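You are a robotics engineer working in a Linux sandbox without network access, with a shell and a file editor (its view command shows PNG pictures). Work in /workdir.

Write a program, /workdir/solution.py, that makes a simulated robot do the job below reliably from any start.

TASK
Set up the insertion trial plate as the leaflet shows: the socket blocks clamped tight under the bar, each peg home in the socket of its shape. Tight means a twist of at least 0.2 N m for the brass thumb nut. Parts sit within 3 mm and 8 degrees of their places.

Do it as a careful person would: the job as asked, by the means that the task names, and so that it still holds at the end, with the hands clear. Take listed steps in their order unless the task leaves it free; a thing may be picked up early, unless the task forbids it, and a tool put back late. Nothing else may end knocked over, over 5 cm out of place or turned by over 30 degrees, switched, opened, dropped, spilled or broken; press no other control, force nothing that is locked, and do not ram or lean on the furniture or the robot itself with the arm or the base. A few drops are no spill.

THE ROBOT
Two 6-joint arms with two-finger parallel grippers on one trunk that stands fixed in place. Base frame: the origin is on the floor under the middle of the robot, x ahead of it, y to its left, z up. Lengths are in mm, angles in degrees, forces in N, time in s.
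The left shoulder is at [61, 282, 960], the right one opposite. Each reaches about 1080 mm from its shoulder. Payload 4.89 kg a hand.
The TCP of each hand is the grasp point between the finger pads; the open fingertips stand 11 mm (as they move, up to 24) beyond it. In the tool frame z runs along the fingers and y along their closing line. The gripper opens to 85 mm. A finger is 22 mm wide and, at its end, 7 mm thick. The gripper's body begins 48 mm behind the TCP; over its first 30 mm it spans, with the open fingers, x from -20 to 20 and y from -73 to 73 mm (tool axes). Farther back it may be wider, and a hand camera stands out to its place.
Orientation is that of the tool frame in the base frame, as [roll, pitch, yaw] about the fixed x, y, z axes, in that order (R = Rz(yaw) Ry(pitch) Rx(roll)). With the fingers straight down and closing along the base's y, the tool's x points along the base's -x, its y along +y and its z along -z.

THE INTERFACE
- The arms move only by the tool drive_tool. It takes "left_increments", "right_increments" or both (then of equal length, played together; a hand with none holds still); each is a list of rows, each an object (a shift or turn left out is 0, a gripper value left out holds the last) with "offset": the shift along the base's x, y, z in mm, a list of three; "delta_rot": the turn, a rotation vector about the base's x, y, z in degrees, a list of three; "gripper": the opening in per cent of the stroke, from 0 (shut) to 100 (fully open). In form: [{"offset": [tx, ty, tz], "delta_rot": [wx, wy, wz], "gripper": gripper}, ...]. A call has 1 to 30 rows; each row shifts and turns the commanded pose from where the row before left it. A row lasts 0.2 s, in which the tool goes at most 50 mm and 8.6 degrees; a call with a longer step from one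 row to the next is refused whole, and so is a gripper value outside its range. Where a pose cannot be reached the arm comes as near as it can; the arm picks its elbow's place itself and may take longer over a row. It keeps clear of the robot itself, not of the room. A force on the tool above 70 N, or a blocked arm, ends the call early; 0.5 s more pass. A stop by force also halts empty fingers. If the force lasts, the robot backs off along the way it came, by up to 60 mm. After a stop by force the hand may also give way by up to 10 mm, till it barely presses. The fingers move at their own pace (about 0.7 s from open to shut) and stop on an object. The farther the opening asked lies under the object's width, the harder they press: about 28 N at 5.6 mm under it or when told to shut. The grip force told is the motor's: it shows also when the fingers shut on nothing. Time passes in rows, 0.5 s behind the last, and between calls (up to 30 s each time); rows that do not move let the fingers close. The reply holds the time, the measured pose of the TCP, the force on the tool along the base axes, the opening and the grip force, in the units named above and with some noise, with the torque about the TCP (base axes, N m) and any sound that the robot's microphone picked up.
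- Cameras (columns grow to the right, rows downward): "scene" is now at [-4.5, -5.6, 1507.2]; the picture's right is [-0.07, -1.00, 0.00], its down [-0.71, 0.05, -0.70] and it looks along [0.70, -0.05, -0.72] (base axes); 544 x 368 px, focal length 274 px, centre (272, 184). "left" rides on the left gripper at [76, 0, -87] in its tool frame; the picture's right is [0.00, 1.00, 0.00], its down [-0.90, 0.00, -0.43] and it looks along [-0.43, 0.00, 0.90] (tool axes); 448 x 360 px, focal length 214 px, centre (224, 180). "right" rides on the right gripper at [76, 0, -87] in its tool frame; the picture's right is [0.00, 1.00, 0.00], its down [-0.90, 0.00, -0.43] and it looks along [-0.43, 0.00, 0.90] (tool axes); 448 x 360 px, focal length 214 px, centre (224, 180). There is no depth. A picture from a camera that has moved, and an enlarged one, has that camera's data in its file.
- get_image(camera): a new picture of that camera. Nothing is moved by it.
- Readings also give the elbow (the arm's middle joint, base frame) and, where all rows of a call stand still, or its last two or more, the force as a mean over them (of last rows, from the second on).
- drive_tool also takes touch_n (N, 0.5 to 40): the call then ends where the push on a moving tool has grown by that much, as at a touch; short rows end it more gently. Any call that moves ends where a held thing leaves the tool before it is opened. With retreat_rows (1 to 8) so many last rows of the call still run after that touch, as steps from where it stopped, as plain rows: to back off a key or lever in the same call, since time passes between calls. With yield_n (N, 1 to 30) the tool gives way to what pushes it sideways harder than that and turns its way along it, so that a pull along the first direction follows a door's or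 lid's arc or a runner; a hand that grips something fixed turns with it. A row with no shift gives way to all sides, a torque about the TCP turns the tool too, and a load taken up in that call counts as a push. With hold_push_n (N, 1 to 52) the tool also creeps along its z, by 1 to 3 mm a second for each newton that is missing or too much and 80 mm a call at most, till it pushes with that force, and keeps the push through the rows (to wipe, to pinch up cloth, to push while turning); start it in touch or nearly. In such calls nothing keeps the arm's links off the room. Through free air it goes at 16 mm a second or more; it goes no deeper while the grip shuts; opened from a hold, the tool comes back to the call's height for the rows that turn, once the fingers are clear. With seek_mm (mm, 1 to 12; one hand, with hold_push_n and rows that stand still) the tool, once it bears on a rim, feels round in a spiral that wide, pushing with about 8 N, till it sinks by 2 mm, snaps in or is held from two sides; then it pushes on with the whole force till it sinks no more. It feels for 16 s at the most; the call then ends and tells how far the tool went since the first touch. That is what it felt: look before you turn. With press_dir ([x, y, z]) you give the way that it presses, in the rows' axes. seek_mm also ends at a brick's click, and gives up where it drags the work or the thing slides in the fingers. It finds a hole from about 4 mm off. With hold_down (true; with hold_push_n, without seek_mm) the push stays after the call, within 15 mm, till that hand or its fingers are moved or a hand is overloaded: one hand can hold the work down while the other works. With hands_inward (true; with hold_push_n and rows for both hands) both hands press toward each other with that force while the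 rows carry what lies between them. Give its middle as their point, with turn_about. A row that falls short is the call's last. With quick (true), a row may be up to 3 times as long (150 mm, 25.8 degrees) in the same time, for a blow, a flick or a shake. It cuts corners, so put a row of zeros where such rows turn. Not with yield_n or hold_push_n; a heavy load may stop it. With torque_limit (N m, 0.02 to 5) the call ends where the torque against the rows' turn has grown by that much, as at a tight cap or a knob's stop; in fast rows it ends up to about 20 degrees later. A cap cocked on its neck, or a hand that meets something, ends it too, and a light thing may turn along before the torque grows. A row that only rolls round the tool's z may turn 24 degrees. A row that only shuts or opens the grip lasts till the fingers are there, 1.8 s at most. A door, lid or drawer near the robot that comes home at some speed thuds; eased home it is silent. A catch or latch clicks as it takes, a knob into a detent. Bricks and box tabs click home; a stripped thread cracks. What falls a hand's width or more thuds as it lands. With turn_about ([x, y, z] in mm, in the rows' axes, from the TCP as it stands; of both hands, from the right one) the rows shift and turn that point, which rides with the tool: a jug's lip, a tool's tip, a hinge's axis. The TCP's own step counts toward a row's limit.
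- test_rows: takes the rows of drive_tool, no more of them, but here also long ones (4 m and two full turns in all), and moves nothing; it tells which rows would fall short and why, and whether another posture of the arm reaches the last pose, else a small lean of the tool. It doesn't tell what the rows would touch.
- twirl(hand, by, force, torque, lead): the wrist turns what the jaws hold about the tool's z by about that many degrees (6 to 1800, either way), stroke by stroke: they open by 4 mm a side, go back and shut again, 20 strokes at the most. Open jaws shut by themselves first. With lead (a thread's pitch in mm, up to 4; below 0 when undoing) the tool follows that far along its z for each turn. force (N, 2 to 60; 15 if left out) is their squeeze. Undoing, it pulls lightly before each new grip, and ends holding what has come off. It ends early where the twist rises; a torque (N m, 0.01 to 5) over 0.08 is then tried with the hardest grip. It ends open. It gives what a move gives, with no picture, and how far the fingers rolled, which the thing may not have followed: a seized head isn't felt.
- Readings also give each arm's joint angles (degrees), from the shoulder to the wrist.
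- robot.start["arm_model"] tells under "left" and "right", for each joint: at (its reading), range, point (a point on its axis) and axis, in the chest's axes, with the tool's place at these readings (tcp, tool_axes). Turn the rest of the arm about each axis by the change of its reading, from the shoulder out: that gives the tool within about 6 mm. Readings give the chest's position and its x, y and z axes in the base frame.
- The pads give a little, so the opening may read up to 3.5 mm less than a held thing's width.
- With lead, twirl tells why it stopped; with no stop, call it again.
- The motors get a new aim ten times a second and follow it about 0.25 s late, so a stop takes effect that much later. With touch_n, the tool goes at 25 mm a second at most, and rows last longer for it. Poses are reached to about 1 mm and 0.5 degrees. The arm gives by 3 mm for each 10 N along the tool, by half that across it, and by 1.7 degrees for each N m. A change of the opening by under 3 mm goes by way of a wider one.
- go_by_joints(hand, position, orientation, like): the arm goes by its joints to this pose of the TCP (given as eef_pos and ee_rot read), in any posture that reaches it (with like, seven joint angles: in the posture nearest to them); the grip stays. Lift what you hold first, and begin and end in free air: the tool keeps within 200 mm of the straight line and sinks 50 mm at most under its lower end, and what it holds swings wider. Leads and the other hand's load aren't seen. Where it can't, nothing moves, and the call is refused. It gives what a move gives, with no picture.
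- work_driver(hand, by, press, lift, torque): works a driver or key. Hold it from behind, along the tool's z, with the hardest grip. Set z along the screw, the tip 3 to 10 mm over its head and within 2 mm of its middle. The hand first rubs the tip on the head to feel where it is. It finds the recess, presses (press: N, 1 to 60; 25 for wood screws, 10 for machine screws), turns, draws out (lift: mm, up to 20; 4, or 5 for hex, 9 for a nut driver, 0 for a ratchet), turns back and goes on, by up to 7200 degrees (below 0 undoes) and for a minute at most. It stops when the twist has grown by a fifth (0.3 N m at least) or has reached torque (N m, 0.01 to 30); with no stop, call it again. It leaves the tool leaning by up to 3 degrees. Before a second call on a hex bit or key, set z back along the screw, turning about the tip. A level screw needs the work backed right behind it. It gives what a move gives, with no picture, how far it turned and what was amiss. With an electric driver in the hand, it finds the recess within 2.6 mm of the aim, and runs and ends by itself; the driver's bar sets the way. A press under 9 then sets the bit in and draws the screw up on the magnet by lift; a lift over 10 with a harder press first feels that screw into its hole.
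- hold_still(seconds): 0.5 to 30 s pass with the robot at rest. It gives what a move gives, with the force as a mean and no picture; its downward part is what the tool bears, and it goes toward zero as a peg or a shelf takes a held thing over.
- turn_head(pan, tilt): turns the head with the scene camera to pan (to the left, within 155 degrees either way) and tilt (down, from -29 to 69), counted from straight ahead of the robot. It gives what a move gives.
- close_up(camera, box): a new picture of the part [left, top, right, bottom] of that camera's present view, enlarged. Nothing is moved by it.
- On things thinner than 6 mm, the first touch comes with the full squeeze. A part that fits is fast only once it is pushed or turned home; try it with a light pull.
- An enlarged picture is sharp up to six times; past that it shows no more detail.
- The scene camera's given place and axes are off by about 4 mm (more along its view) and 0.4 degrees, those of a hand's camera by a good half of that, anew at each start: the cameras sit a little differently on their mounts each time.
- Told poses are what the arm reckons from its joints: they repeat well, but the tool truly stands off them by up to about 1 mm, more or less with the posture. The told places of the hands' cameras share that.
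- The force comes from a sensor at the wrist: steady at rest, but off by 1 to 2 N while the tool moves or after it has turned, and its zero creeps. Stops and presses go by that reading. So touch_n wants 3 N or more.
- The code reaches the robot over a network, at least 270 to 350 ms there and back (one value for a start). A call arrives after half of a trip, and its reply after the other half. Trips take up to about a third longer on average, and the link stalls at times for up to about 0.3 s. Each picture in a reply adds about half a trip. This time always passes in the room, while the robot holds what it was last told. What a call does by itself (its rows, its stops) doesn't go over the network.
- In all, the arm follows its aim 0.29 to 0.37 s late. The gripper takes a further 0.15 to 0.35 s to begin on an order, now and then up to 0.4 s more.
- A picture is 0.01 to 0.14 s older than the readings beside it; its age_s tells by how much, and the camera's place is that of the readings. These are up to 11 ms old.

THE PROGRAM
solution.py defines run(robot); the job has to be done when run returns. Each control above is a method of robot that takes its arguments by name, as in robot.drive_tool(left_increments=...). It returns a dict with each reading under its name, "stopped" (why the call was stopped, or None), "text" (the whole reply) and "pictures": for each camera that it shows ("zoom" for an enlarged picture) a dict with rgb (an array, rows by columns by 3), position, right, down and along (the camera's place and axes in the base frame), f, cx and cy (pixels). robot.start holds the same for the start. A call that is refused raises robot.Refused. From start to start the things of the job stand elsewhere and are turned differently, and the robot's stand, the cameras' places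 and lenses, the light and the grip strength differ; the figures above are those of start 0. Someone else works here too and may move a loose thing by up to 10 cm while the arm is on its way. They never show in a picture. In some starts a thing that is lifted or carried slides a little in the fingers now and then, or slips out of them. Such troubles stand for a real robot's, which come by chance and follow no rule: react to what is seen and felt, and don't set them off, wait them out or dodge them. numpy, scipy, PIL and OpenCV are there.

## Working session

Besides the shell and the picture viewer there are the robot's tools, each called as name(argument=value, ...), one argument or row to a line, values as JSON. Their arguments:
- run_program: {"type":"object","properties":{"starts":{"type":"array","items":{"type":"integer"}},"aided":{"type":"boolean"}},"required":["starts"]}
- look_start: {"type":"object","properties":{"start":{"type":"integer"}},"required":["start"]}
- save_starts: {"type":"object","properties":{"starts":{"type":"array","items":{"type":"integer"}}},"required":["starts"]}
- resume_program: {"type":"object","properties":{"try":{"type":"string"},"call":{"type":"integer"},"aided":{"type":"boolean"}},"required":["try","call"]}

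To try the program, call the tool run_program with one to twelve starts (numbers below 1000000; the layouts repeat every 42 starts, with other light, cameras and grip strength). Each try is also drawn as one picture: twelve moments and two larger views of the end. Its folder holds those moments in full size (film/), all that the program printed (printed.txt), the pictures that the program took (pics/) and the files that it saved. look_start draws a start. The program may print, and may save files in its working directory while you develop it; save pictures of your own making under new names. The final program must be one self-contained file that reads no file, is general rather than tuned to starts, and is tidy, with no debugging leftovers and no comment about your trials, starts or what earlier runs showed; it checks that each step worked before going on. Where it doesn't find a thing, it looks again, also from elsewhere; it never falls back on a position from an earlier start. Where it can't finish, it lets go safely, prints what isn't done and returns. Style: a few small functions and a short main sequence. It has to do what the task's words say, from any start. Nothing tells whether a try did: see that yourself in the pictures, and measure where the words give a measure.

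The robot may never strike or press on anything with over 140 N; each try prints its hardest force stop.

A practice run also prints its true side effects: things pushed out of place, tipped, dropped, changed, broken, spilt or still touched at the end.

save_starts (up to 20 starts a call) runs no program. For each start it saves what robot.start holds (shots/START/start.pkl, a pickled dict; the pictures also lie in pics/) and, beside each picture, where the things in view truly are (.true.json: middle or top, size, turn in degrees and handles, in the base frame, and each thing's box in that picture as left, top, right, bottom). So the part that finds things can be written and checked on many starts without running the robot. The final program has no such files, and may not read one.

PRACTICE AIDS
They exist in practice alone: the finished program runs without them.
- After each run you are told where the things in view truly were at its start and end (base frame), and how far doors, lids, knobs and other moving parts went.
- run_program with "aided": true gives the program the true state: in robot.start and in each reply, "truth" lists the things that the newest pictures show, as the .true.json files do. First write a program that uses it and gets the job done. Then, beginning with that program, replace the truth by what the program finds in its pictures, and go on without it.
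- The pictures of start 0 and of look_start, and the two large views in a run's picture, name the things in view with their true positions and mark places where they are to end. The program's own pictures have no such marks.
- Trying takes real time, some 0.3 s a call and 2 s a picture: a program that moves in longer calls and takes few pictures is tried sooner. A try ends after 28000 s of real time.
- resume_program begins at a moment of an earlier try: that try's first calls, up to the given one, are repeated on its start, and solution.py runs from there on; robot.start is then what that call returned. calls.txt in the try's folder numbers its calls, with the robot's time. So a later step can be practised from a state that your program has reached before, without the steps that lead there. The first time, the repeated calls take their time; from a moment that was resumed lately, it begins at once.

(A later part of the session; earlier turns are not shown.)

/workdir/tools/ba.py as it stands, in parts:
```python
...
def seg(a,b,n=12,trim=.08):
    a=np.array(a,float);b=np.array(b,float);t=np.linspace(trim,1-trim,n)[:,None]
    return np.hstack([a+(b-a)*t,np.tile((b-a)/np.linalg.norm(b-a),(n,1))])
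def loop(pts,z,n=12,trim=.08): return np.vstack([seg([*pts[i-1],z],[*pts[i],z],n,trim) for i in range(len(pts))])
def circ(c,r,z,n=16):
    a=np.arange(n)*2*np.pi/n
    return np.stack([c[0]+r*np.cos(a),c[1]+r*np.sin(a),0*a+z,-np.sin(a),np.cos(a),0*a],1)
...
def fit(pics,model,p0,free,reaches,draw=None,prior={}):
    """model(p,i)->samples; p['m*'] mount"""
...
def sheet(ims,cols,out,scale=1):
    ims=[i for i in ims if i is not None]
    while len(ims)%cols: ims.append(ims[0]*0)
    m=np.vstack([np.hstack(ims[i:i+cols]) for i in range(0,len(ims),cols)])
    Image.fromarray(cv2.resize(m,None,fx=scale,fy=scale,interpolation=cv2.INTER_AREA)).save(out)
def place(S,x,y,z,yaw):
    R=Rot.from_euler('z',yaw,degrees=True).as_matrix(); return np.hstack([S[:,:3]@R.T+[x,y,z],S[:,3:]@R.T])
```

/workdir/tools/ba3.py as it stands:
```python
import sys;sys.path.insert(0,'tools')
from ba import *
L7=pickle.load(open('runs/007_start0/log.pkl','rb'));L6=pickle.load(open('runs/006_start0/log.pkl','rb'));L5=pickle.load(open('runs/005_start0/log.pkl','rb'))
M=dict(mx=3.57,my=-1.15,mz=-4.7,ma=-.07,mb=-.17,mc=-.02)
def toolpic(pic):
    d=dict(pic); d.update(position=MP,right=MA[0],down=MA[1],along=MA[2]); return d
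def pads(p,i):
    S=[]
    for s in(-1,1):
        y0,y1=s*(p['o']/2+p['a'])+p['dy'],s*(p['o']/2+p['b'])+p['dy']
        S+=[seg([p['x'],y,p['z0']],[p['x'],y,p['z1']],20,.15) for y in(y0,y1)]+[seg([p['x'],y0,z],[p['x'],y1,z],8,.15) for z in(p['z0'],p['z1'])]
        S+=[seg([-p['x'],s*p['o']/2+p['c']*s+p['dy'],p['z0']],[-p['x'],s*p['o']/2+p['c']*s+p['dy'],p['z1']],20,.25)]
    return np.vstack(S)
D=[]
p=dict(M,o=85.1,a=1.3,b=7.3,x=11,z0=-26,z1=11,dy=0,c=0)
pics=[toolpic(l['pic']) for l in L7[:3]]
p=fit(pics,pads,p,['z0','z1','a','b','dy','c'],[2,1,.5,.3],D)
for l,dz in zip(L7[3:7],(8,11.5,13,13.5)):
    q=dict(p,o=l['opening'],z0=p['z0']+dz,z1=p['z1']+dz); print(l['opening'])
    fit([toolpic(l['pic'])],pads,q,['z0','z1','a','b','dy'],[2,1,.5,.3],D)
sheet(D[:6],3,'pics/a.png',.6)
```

View /workdir/pics/a.png

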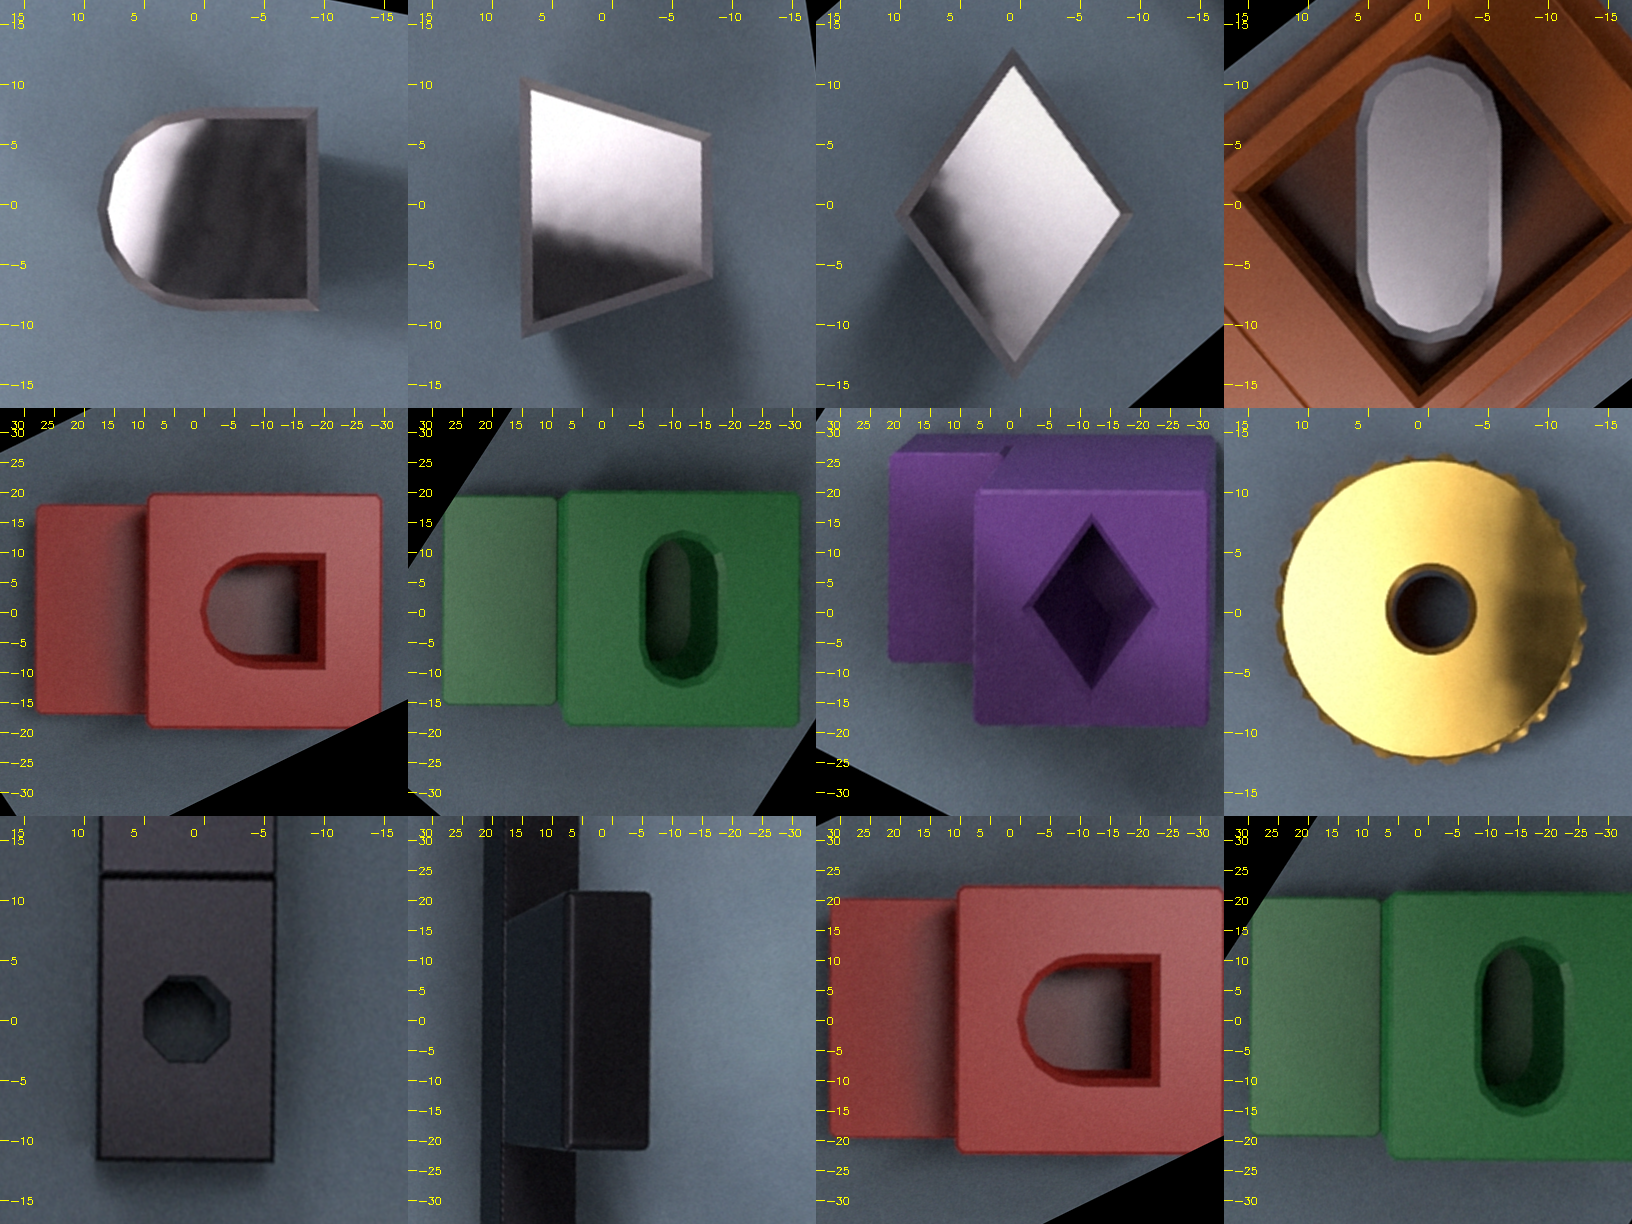

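```bash
cd /workdir; cat > tools/ba5.py <<'EOF'
import sys,json;sys.path.insert(0,'tools')
from ba import *
L7=pickle.load(open('runs/007_start0/log.pkl','rb'));L6=pickle.load(open('runs/006_start0/log.pkl','rb'));L5=pickle.load(open('runs/005_start0/log.pkl','rb'))
exec(open('tools/ba3.py').read().split('def toolpic')[1].split('D=[]')[0].join(['def toolpic','']))
def load(f):
    d={k:np.array(v) for k,v in json.load(open(f+'.json')).items()}; d['rgb']=np.array(Image.open(f+'.png').convert('RGB')); return d
q=dict(mx=0,my=0,mz=0,ma=0,mb=0,mc=0,o=85.1,a=1.91,b=7.05,x=11,z0=-24.36,z1=9.83,dy=0,c=.38)
R={}
for f in ['shots/0/pics/000_right','runs/006_start0/pics/000_right','runs/007_start0/pics/000_right','runs/006_start0/pics/000_left','runs/007_start0/pics/000_left']:
    print(f); R[f]=fit([toolpic(load(f))],pads,q,['mx','my','mz'],[4,3,2,1,.5])
M=dict(mx=3.57,my=-1.15,mz=-3.75,ma=-.07,mb=-.17,mc=-.02); ML={k:R['runs/006_start0/pics/000_left'][k] for k in M}
T={l['tag']:l['pic'] for l in L5+L6}
D=[]
def sq(a,b,c,d): return [(a,c),(b,c),(b,d),(a,d)]
def arc(cx,cy,r,a0,a1,n): return [(cx+r*np.cos(a),cy+r*np.sin(a)) for a in np.radians(np.linspace(a0,a1,n+1))]
def blk(p,i):
    w=p['w']/2;g=p['g']
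    S=[loop(sq(-w,w,-w,w),34),loop([(-8.5-g,-9-g),(8.5+g,-9-g)]+arc(0,.5,8.5+g,0,180,8),34,3)+[0,p['sy'],0,0,0,0],
       seg([-w,p['l'],p['h']],[w,p['l'],p['h']])]+[seg([s*w,30,p['h']],[s*w,p['l']-1,p['h']]) for s in(-1,1)]
    return place(np.vstack(S),p['x'],p['y'],p['z'],p['yaw'])
p=dict(ML,x=674-11*np.sin(np.radians(26)),y=239-11*np.cos(np.radians(26)),z=740,yaw=-26,w=40,g=1.3,sy=0,l=42,h=12)
p=fit([T['red'],T['red obl']],blk,p,['x','y','z','yaw'],[2,1,.6])
p=fit([T['red'],T['red obl']],blk,p,['x','y','z','yaw','w','g','sy','l','h'],[1,.6,.4],D)
def nut(p,i):
    S=[circ((0,0),p['r'],p['h'],32),circ((0,0),p['ri'],p['h'],16)]
    if i==2:
        a=circ((0,0),p['r2'],p['h2'],48);b=circ((0,0),p['rh'],0,32); S+=[a[a[:,0]<-3],b[b[:,0]<-2]]
        return place(np.vstack(S),p['x2'],p['y2'],740,0)
    return place(np.vstack(S),p['x'],p['y'],740,0)
p=dict(M,x=654,y=-332,x2=593,y2=-186,r=12.3,ri=3.7,h=15,r2=12.5,h2=5,rh=7)
fit([T['brass thumb nut top'],T['brass thumb nut obl'],T['nut side']],nut,p,['x','y','x2','y2','r','ri','h','r2','h2','rh'],[1,.6,.4],D)
def bar(p,i):
    w=p['w']/2
    if i==0: S=[seg([-157,s*w,p['h']],[-120,s*w,p['h']]) for s in(-1,1)]+[seg([-158,-w,p['h']],[-158,w,p['h']]),circ((p['hx'],0),p['hr'],p['h'],16)]
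    else: S=[loop(sq(-p['hl'],p['hl'],-p['hw'],p['hw']),p['hh'])]+[seg([a,y,z],[b,y,z]) for a,b in((-60,-28),(28,60)) for y,z in((w,0),(w,p['h']),(-w,p['h']))]
    return place(np.vstack(S),p['x'],p['y'],740,p['yaw'])
p=dict(M,x=700,y=-123,yaw=81,w=15,h=12,hx=-146,hr=3.7,hl=22,hw=7,hh=40)
p=fit([T['bar end'],T['bar handle']],bar,p,['x','y','yaw'],[2,1,.6])
fit([T['bar end'],T['bar handle']],bar,p,['x','y','yaw','w','h','hx','hr','hl','hw'],[1,.6,.4],D)
sheet([D[k] for k in (0,1,3,4,5,6)],3,'pics/a.png',.55)
EOF
time python3 tools/ba5.py
```

```text
shots/0/pics/000_right
med res mm [0.072]
{'mx': 0.86, 'my': 0.71, 'mz': -1.43}
runs/006_start0/pics/000_right
med res mm [0.072]
{'mx': 0.86, 'my': 0.71, 'mz': -1.43}
runs/007_start0/pics/000_right
med res mm [0.072]
{'mx': 0.86, 'my': 0.71, 'mz': -1.43}
runs/006_start0/pics/000_left
med res mm [0.152]
{'mx': -2.04, 'my': -0.26, 'mz': 6.28}
runs/007_start0/pics/000_left
med res mm [0.152]
{'mx': -2.04, 'my': -0.26, 'mz': 6.28}
med res mm [0.132 0.352]
{'x': 669.83, 'y': 229.9, 'z': 738.34, 'yaw': -26.34}
med res mm [0.033 0.087]
{'x': 669.77, 'y': 229.85, 'z': 737.38, 'yaw': -26.25, 'w': 40.02, 'g': 1.43, 'sy': 0.41, 'l': 41.82, 'h': 14.34}Traceback (most recent call last):
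  File "/workdir/tools/ba5.py", line 31, in <module>
    fit([T['brass thumb nut top'],T['brass thumb nut obl'],T['nut side']],nut,p,['x','y','x2','y2','r','ri','h','r2','h2','rh'],[1,.6,.4],D)
    ~~~^^^^^^^^^^^^^^^^^^^^^^^^^^^^^^^^^^^^^^^^^^^^^^^^^^^^^^^^^^^^^^^^^^^^^^^^^^^^^^^^^^^^^^^^^^^^^^^^^^^^^^^^^^^^^^^^^^^^^^^^^^^^^^^^^^^^^
  File "/workdir/tools/ba.py", line 50, in fit
    s=least_squares(res,[p[k] for k in free],loss='cauchy',f_scale=max(.1,reach/4),diff_step=None,x_scale=1.0,max_nfev=25)
    return func(*args, **kwargs)
    result = trf(vector_fun.fun, vector_fun.jac, x0, f0, J0, lb, ub, ftol, xtol,
                 gtol, max_nfev, x_scale, loss_function, tr_solver,
                 tr_options.copy(), verbose, callback=callback_wrapped)
    return trf_no_bounds(
        fun, jac, x0, f0, J0, ftol, xtol, gtol, max_nfev, x_scale,
        loss_function, tr_solver, tr_options, verbose, callback=callback)
    f_new = fun(x_new)
    self._update_fun()
    ~~~~~~~~~~~~~~~~^^
    self.f = self.fun_wrapped(xp_copy(self.x))
             ~~~~~~~~~~~~~~~~^^^^^^^^^^^^^^^^^
    return np.atleast_1d(self.fun(x))
                         ~~~~~~~~^^^
    return self.f(x, *self.args, **self.kwargs)
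           ~~~~~~^^^^^^^^^^^^^^^^^^^^^^^^^^^^^^
  File "/workdir/tools/ba.py", line 48, in res
    r=[(((proj(pic,m,model(q,i)[:,:3])-t)*nr).sum(1)/sc)[ok] for i,(pic,(t,nr,ok,sc)) in enumerate(zip(pics,obs))]
          ~~~~~~~~~~~~~~~~~~~~~~~~~~~~^~
ValueError: operands could not be broadcast together with shapes (80,2) (82,2) 

real	0m3.063s
user	0m3.003s
sys	0m0.233s
```

View /workdir/pics/a.png

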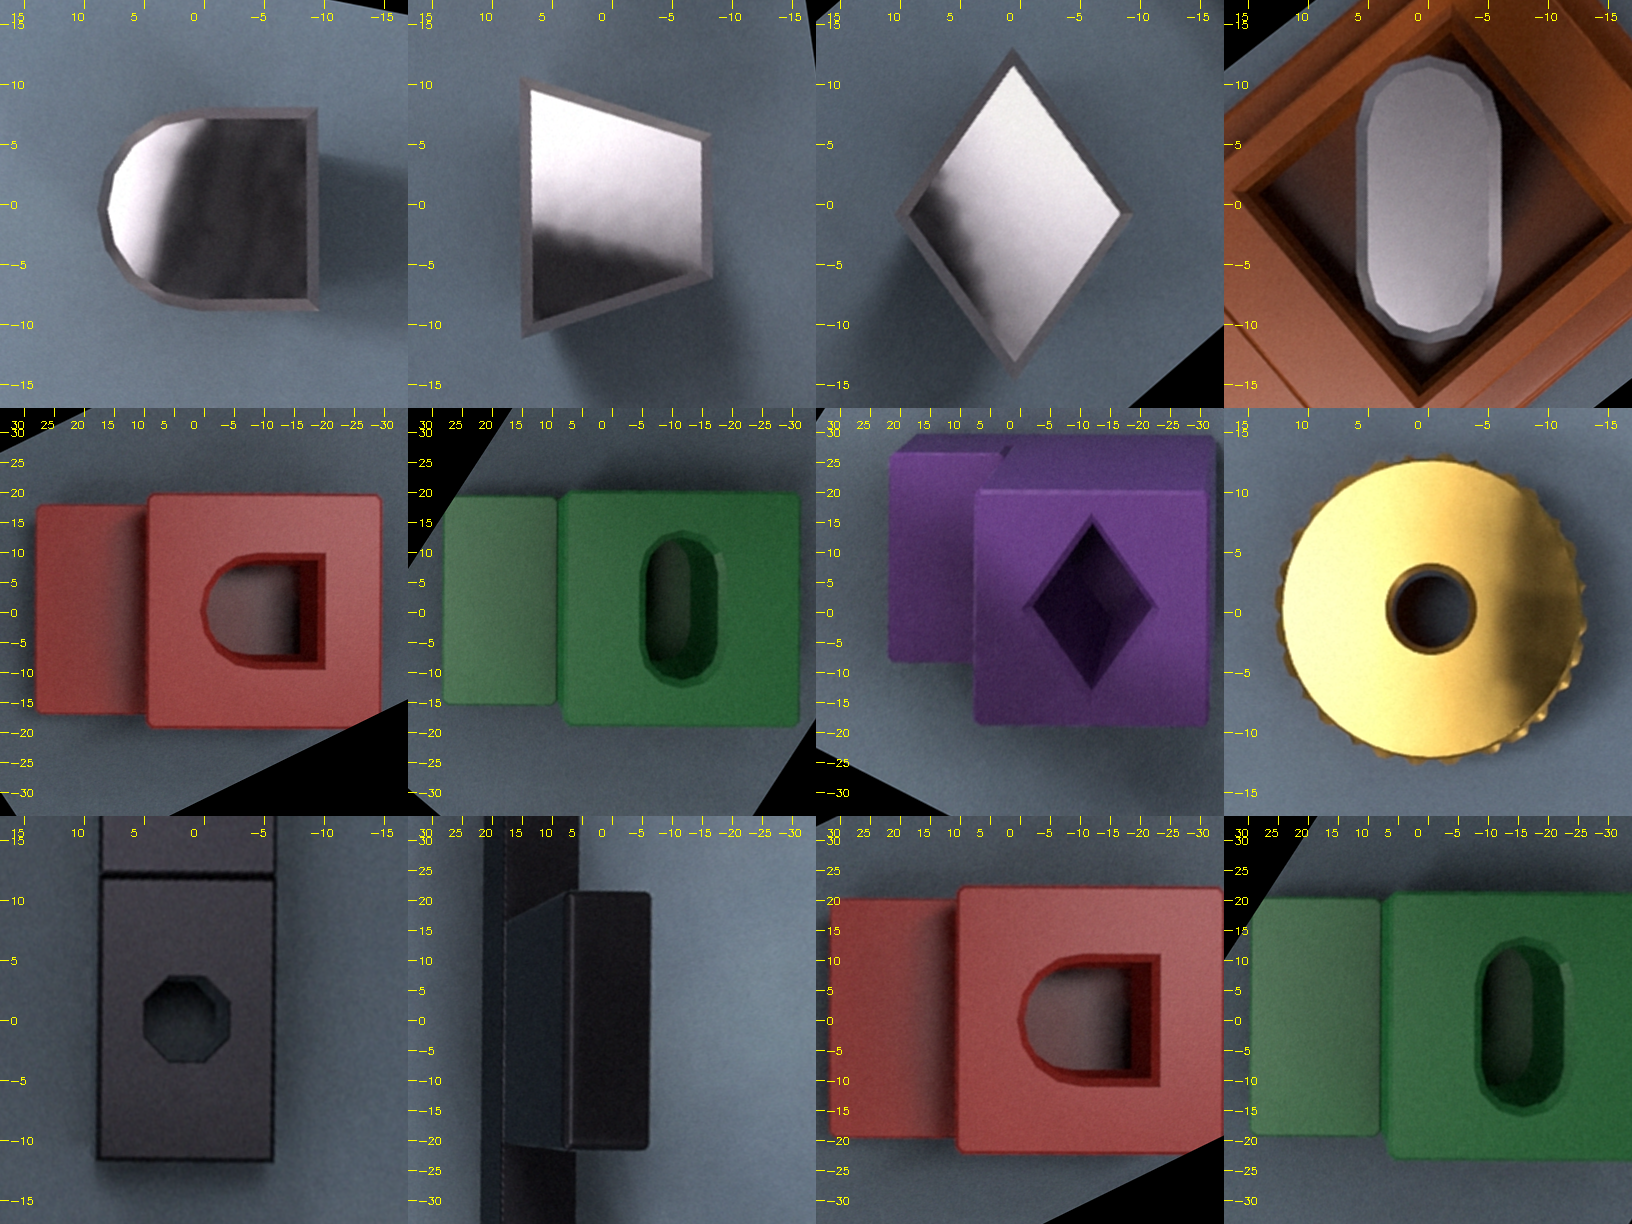

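```bash
cd /workdir; python3 - <<'EOF'
s=open('tools/ba5.py').read()
s=s.replace("S+=[a[a[:,0]<-3],b[b[:,0]<-2]]","S+=[a[15:34],b[10:23]]")
s=s.replace("M=dict(mx=3.57","""D=[]
for pic in [load('shots/0/pics/000_right'),L7[8]['pic'],L7[10]['pic']]:
    fit([toolpic(pic)],pads,dict(q,mx=3.57,my=-1.15,mz=-3.75),['mx','my','mz'],[1,.5],D)
fit([toolpic(load('shots/0/pics/000_left'))],pads,q,['mx','my','mz'],[4,3,2,1,.5],D)
sheet([d[380:620,170:730] for d in D],2,'pics/b.png',1.2)
M=dict(mx=3.57""")
open('tools/ba5.py','w').write(s)
EOF
python3 tools/ba5.py 2>&1 | tail -n +16
```

```text
med res mm [0.085]
{'mx': 3.29, 'my': -1.02, 'mz': -3.73}
med res mm [0.07]
{'mx': 3.55, 'my': -1.03, 'mz': -4.35}
med res mm [0.088]
{'mx': 3.54, 'my': -1.04, 'mz': -4.34}
med res mm [0.152]
{'mx': -2.04, 'my': -0.26, 'mz': 6.28}
med res mm [0.132 0.352]
{'x': 669.83, 'y': 229.9, 'z': 738.34, 'yaw': -26.34}
med res mm [0.033 0.087]
{'x': 669.77, 'y': 229.85, 'z': 737.38, 'yaw': -26.25, 'w': 40.02, 'g': 1.43, 'sy': 0.41, 'l': 41.82, 'h': 14.34}
med res mm [0.026 0.053 0.035]
{'x': 654.31, 'y': -332.21, 'x2': 593.89, 'y2': -186.49, 'r': 12.31, 'ri': 3.82, 'h': 14.93, 'r2': 12.19, 'h2': 4.9, 'rh': 7.17}
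med res mm [0.041 0.095]
{'x': 699.85, 'y': -122.78, 'yaw': 80.48}
med res mm [0.055 0.027]
{'x': 699.63, 'y': -122.96, 'yaw': 80.48, 'w': 14.53, 'h': 11.9, 'hx': -145.91, 'hr': 3.79, 'hl': 21.59, 'hw': 6.73}
```

```bash
cd /workdir
python3 -c "
import pickle,numpy as np
from scipy.spatial.transform import Rotation as Rot
np.set_printoptions(precision=4,suppress=True,linewidth=150)
for s in range(0,20,2):
    S=pickle.load(open(f'shots/{s}/start.pkl','rb'))
    for h in ('left','right'):
        R=Rot.from_euler('xyz',S[h+'_ee_rot'],degrees=True).as_matrix();c=S['pictures'][h]
        print(s,h,R.T@(c['position']-S[h+'_eef_pos']),R.T@c['right'],R.T@c['along'],c['f'],S['pictures']['scene']['f'],S['pictures']['scene']['position'],S[h+'_opening'])
"
```

```text
0 left [ 76.    0.1 -86.5] [ 0.0004  1.     -0.0006] [-0.4303  0.0007  0.9027] 214.5 274.2 [  -4.5   -5.6 1507.2] 85.1
0 right [ 76.1484   0.3668 -87.333 ] [-0.0001  1.     -0.0002] [-0.4295  0.0002  0.903 ] 214.5 274.2 [  -4.5   -5.6 1507.2] 85.1
2 left [ 75.7   0.1 -86.4] [0.0002 1.     0.0019] [-0.4315 -0.0016  0.9021] 214.5 233.8 [  -4.2   12.  1509.1] 85.3
2 right [ 75.899    0.6325 -87.1   ] [-0.0007  1.      0.0008] [-0.4316 -0.0011  0.9021] 214.5 233.8 [  -4.2   12.  1509.1] 85.3
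4 left [ 75.6  -0.1 -86.4] [0.0002 1.     0.0002] [-0.4317  0.      0.902 ] 214.5 213.3 [  -2.7  -10.2 1511.3] 85.1
4 right [ 75.6   0.5 -87.3] [0.0005 1.     0.0001] [-0.431   0.0001  0.9023] 214.5 213.3 [  -2.7  -10.2 1511.3] 85.1
6 left [ 75.4   0.1 -86. ] [-0.0006  1.     -0.0002] [-0.432  -0.0001  0.902 ] 214.5 274.1 [  -3.9    2.7 1508. ] 85.1
6 right [ 75.    0.5 -87. ] [-0.0013  1.     -0.0001] [-0.432  -0.0004  0.9019] 214.5 274.1 [  -3.9    2.7 1508. ] 85.1
8 left [ 75.2502  -0.25   -85.9694] [0.0009 1.     0.0004] [-0.431   0.      0.9024] 214.5 261.7 [  -4.2    2.2 1507.5] 85.3
8 right [ 75.1477   0.6    -87.3313] [-0.0003  1.     -0.0009] [-0.4298  0.0006  0.903 ] 214.5 261.7 [  -4.2    2.2 1507.5] 85.3
10 left [ 75.7      0.049  -86.5002] [-0.0007  1.      0.0002] [-0.4299 -0.0005  0.9029] 214.5 279.9 [  -3.8    9.3 1509. ] 85.1
10 right [ 75.6   0.6 -87.4] [-0.0002  1.      0.0003] [-0.4299 -0.0004  0.9029] 214.5 279.9 [  -3.8    9.3 1509. ] 85.1
12 left [ 75.4001   0.0316 -86.1   ] [-0.0007  1.      0.0013] [-0.4296 -0.0015  0.903 ] 214.5 219.2 [  -4.7  -15.5 1509.2] 85.1
12 right [ 75.4959   0.8    -87.2641] [-0.0012  1.      0.0003] [-0.4298 -0.0008  0.9029] 214.5 219.2 [  -4.7  -15.5 1509.2] 85.1
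14 left [ 75.8999  -0.0148 -86.0002] [-0.0002  1.     -0.0003] [-0.4305  0.      0.9026] 214.5 254.7 [  -3.6    1.  1508.7] 85.3
14 right [ 75.7  -0.3 -86.9] [-0.0016  1.     -0.0008] [-0.4302  0.      0.9028] 214.5 254.7 [  -3.6    1.  1508.7] 85.3
16 left [ 75.9  -0.1 -85.8] [-0.0001  1.      0.0008] [-0.4305 -0.0008  0.9026] 214.5 218.8 [  -2.9   11.1 1511.2] 85.0
16 right [ 75.5     -0.5476 -87.3011] [-0.0011  1.      0.0012] [-0.4308 -0.0015  0.9025] 214.5 218.8 [  -2.9   11.1 1511.2] 85.0
18 left [ 76.1504   0.0653 -85.9672] [0.     1.     0.0013] [-0.4303 -0.0011  0.9027] 214.5 222.8 [  -0.4    6.4 1508.5] 85.0
18 right [ 75.7  -0.8 -87.1] [0.0003 1.     0.0013] [-0.4305 -0.001   0.9026] 214.5 222.8 [  -0.4    6.4 1508.5] 85.0
```

```bash
cd /workdir; python3 -c "
import pickle,numpy as np
np.set_printoptions(precision=3,suppress=True,linewidth=150)
L=pickle.load(open('runs/007_start0/log.pkl','rb'))+pickle.load(open('runs/006_start0/log.pkl','rb'))
last=None
for l in L:
    p,R=l['pose'];c=l['pic']
    if last is not None and np.allclose(p,last): continue
    last=p
    print(l['hand'][0],p,round(np.degrees(np.arctan2(-R[1,0],-R[0,0]))),R.T@(c['position']-p),R.T@c['right'],R.T@c['along'], 'base', c['position']-p-R@[76,0,-87])
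"
```

```text
r [ 599.4 -560.4  900.1] 0 [ 76.401   0.467 -87.1  ] [-0.     1.     0.001] [-0.431 -0.001  0.903] base [-0.4    0.467  0.1  ]
r [ 600.2 -559.4  900.1] 0 [ 76.201   0.367 -87.   ] [-0.  1.  0.] [-0.431 -0.     0.902] base [-0.2    0.367  0.   ]
r [ 600.2 -560.3  899.9] 0 [ 76.301   0.367 -87.3  ] [-0.  1.  0.] [-0.431 -0.     0.902] base [-0.3    0.367  0.3  ]
r [ 599.4 -559.6  900. ] 0 [ 76.147   0.433 -87.033] [0. 1. 0.] [-0.429 -0.     0.903] base [-0.15   0.432  0.033]
r [ 600.4 -560.4  900.2] 0 [ 76.149   0.067 -86.933] [-0.  1.  0.] [-0.429 -0.     0.903] base [-0.148  0.067 -0.067]
r [ 855.4 -216.9  820.4] 0 [ 76.005   0.368 -87.035] [-0.  1.  0.] [-0.43  -0.     0.903] base [-0.004  0.368  0.035]
r [ 811.5 -214.   940.7] 0 [ 76.2     0.232 -87.1  ] [ 0.     1.    -0.001] [-0.43   0.001  0.903] base [-0.202  0.231  0.1  ]
r [ 866.1 -214.7  844.2] 0 [ 76.041  -0.257 -87.144] [ 0.001  1.    -0.001] [-0.43   0.001  0.903] base [ 0.007 -0.257  0.15 ]
r [ 811.3 -215.3  835.2] 0 [ 76.121   0.168 -87.575] [ 0.001  1.    -0.001] [-0.429  0.001  0.903] base [-0.353  0.167  0.47 ]
r [ 841.5 -200.9  828.5] 80 [ 75.704   0.464 -87.136] [ 0.001  1.    -0.001] [-0.43   0.001  0.903] base [-0.405  0.372  0.135]
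r [ 844.6 -176.6  879. ] 80 [ 75.461   0.559 -87.01 ] [0.001 1.    0.   ] [-0.431  0.     0.902] base [-0.461  0.6   -0.174]
r [ 840.3 -228.5  828.6] -80 [ 75.767  -0.428 -86.999] [-0.     1.     0.001] [-0.431 -0.001  0.903] base [-0.379 -0.306  0.001]
r [ 829.4 -163.9  875.8] -80 [ 76.028  -0.256 -87.376] [-0.001  1.    -0.001] [-0.43   0.     0.903] base [-0.281  0.108  0.342]
r [ 825.8 -222.6  828.7] -150 [ 75.135  -0.494 -87.168] [-0.  1. -0.] [-0.43   0.     0.903] base [-0.996 -0.007  0.168]
r [ 919.8 -255.2  830.2] 0 [ 76.349   0.666 -87.033] [ 0.  1. -0.] [-0.43   0.     0.903] base [-0.348  0.667  0.033]
r [ 830.7 -254.2  830.6] 0 [ 76.05    0.53  -86.867] [-0.001  1.    -0.   ] [-0.431 -0.     0.902] base [-0.054  0.53  -0.133]
r [ 835.  -300.5  829. ] 90 [ 75.403   0.61  -87.398] [-0.001  1.    -0.   ] [-0.43  -0.     0.903] base [-0.606  0.601  0.401]
r [ 849.3 -120.6  860.3] 0 [ 75.999  -0.025 -87.101] [-0.001  1.     0.   ] [-0.429 -0.     0.903] base [ 0.001 -0.025  0.101]
r [ 739.6 -264.9  849.8] 0 [ 76.101   0.519 -87.099] [ 0.001  1.    -0.001] [-0.429  0.001  0.903] base [-0.1    0.519  0.1  ]
r [ 699.7 -123.1  849.8] 0 [ 76.      0.219 -87.1  ] [ 0.     1.    -0.001] [-0.429  0.001  0.903] base [0.    0.219 0.1  ]
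r [ 530.4 -186.   790. ] 0 [ 75.918   0.603 -87.365] [-0.001  1.     0.001] [-0.43  -0.001  0.903] base [-0.199  0.602  0.317]
l [750.2 240.6 850.6] 0 [ 75.9  -0.1 -86.5] [ 0.001  1.    -0.001] [-0.43   0.001  0.903] base [ 0.1 -0.1 -0.5]
l [929.9 153.7 850.2] 0 [ 75.7   0.7 -86.3] [ 0.001  1.    -0.001] [-0.43   0.001  0.903] base [ 0.3  0.7 -0.7]
l [929.4 254.  849.6] 0 [ 75.6   0.2 -86.2] [ 0.001  1.    -0.001] [-0.43   0.001  0.903] base [ 0.4  0.2 -0.8]
l [674.2 239.9 850.1] 0 [ 75.7   0.1 -86.5] [ 0.001  1.    -0.001] [-0.43   0.001  0.903] base [ 0.3  0.1 -0.5]
```

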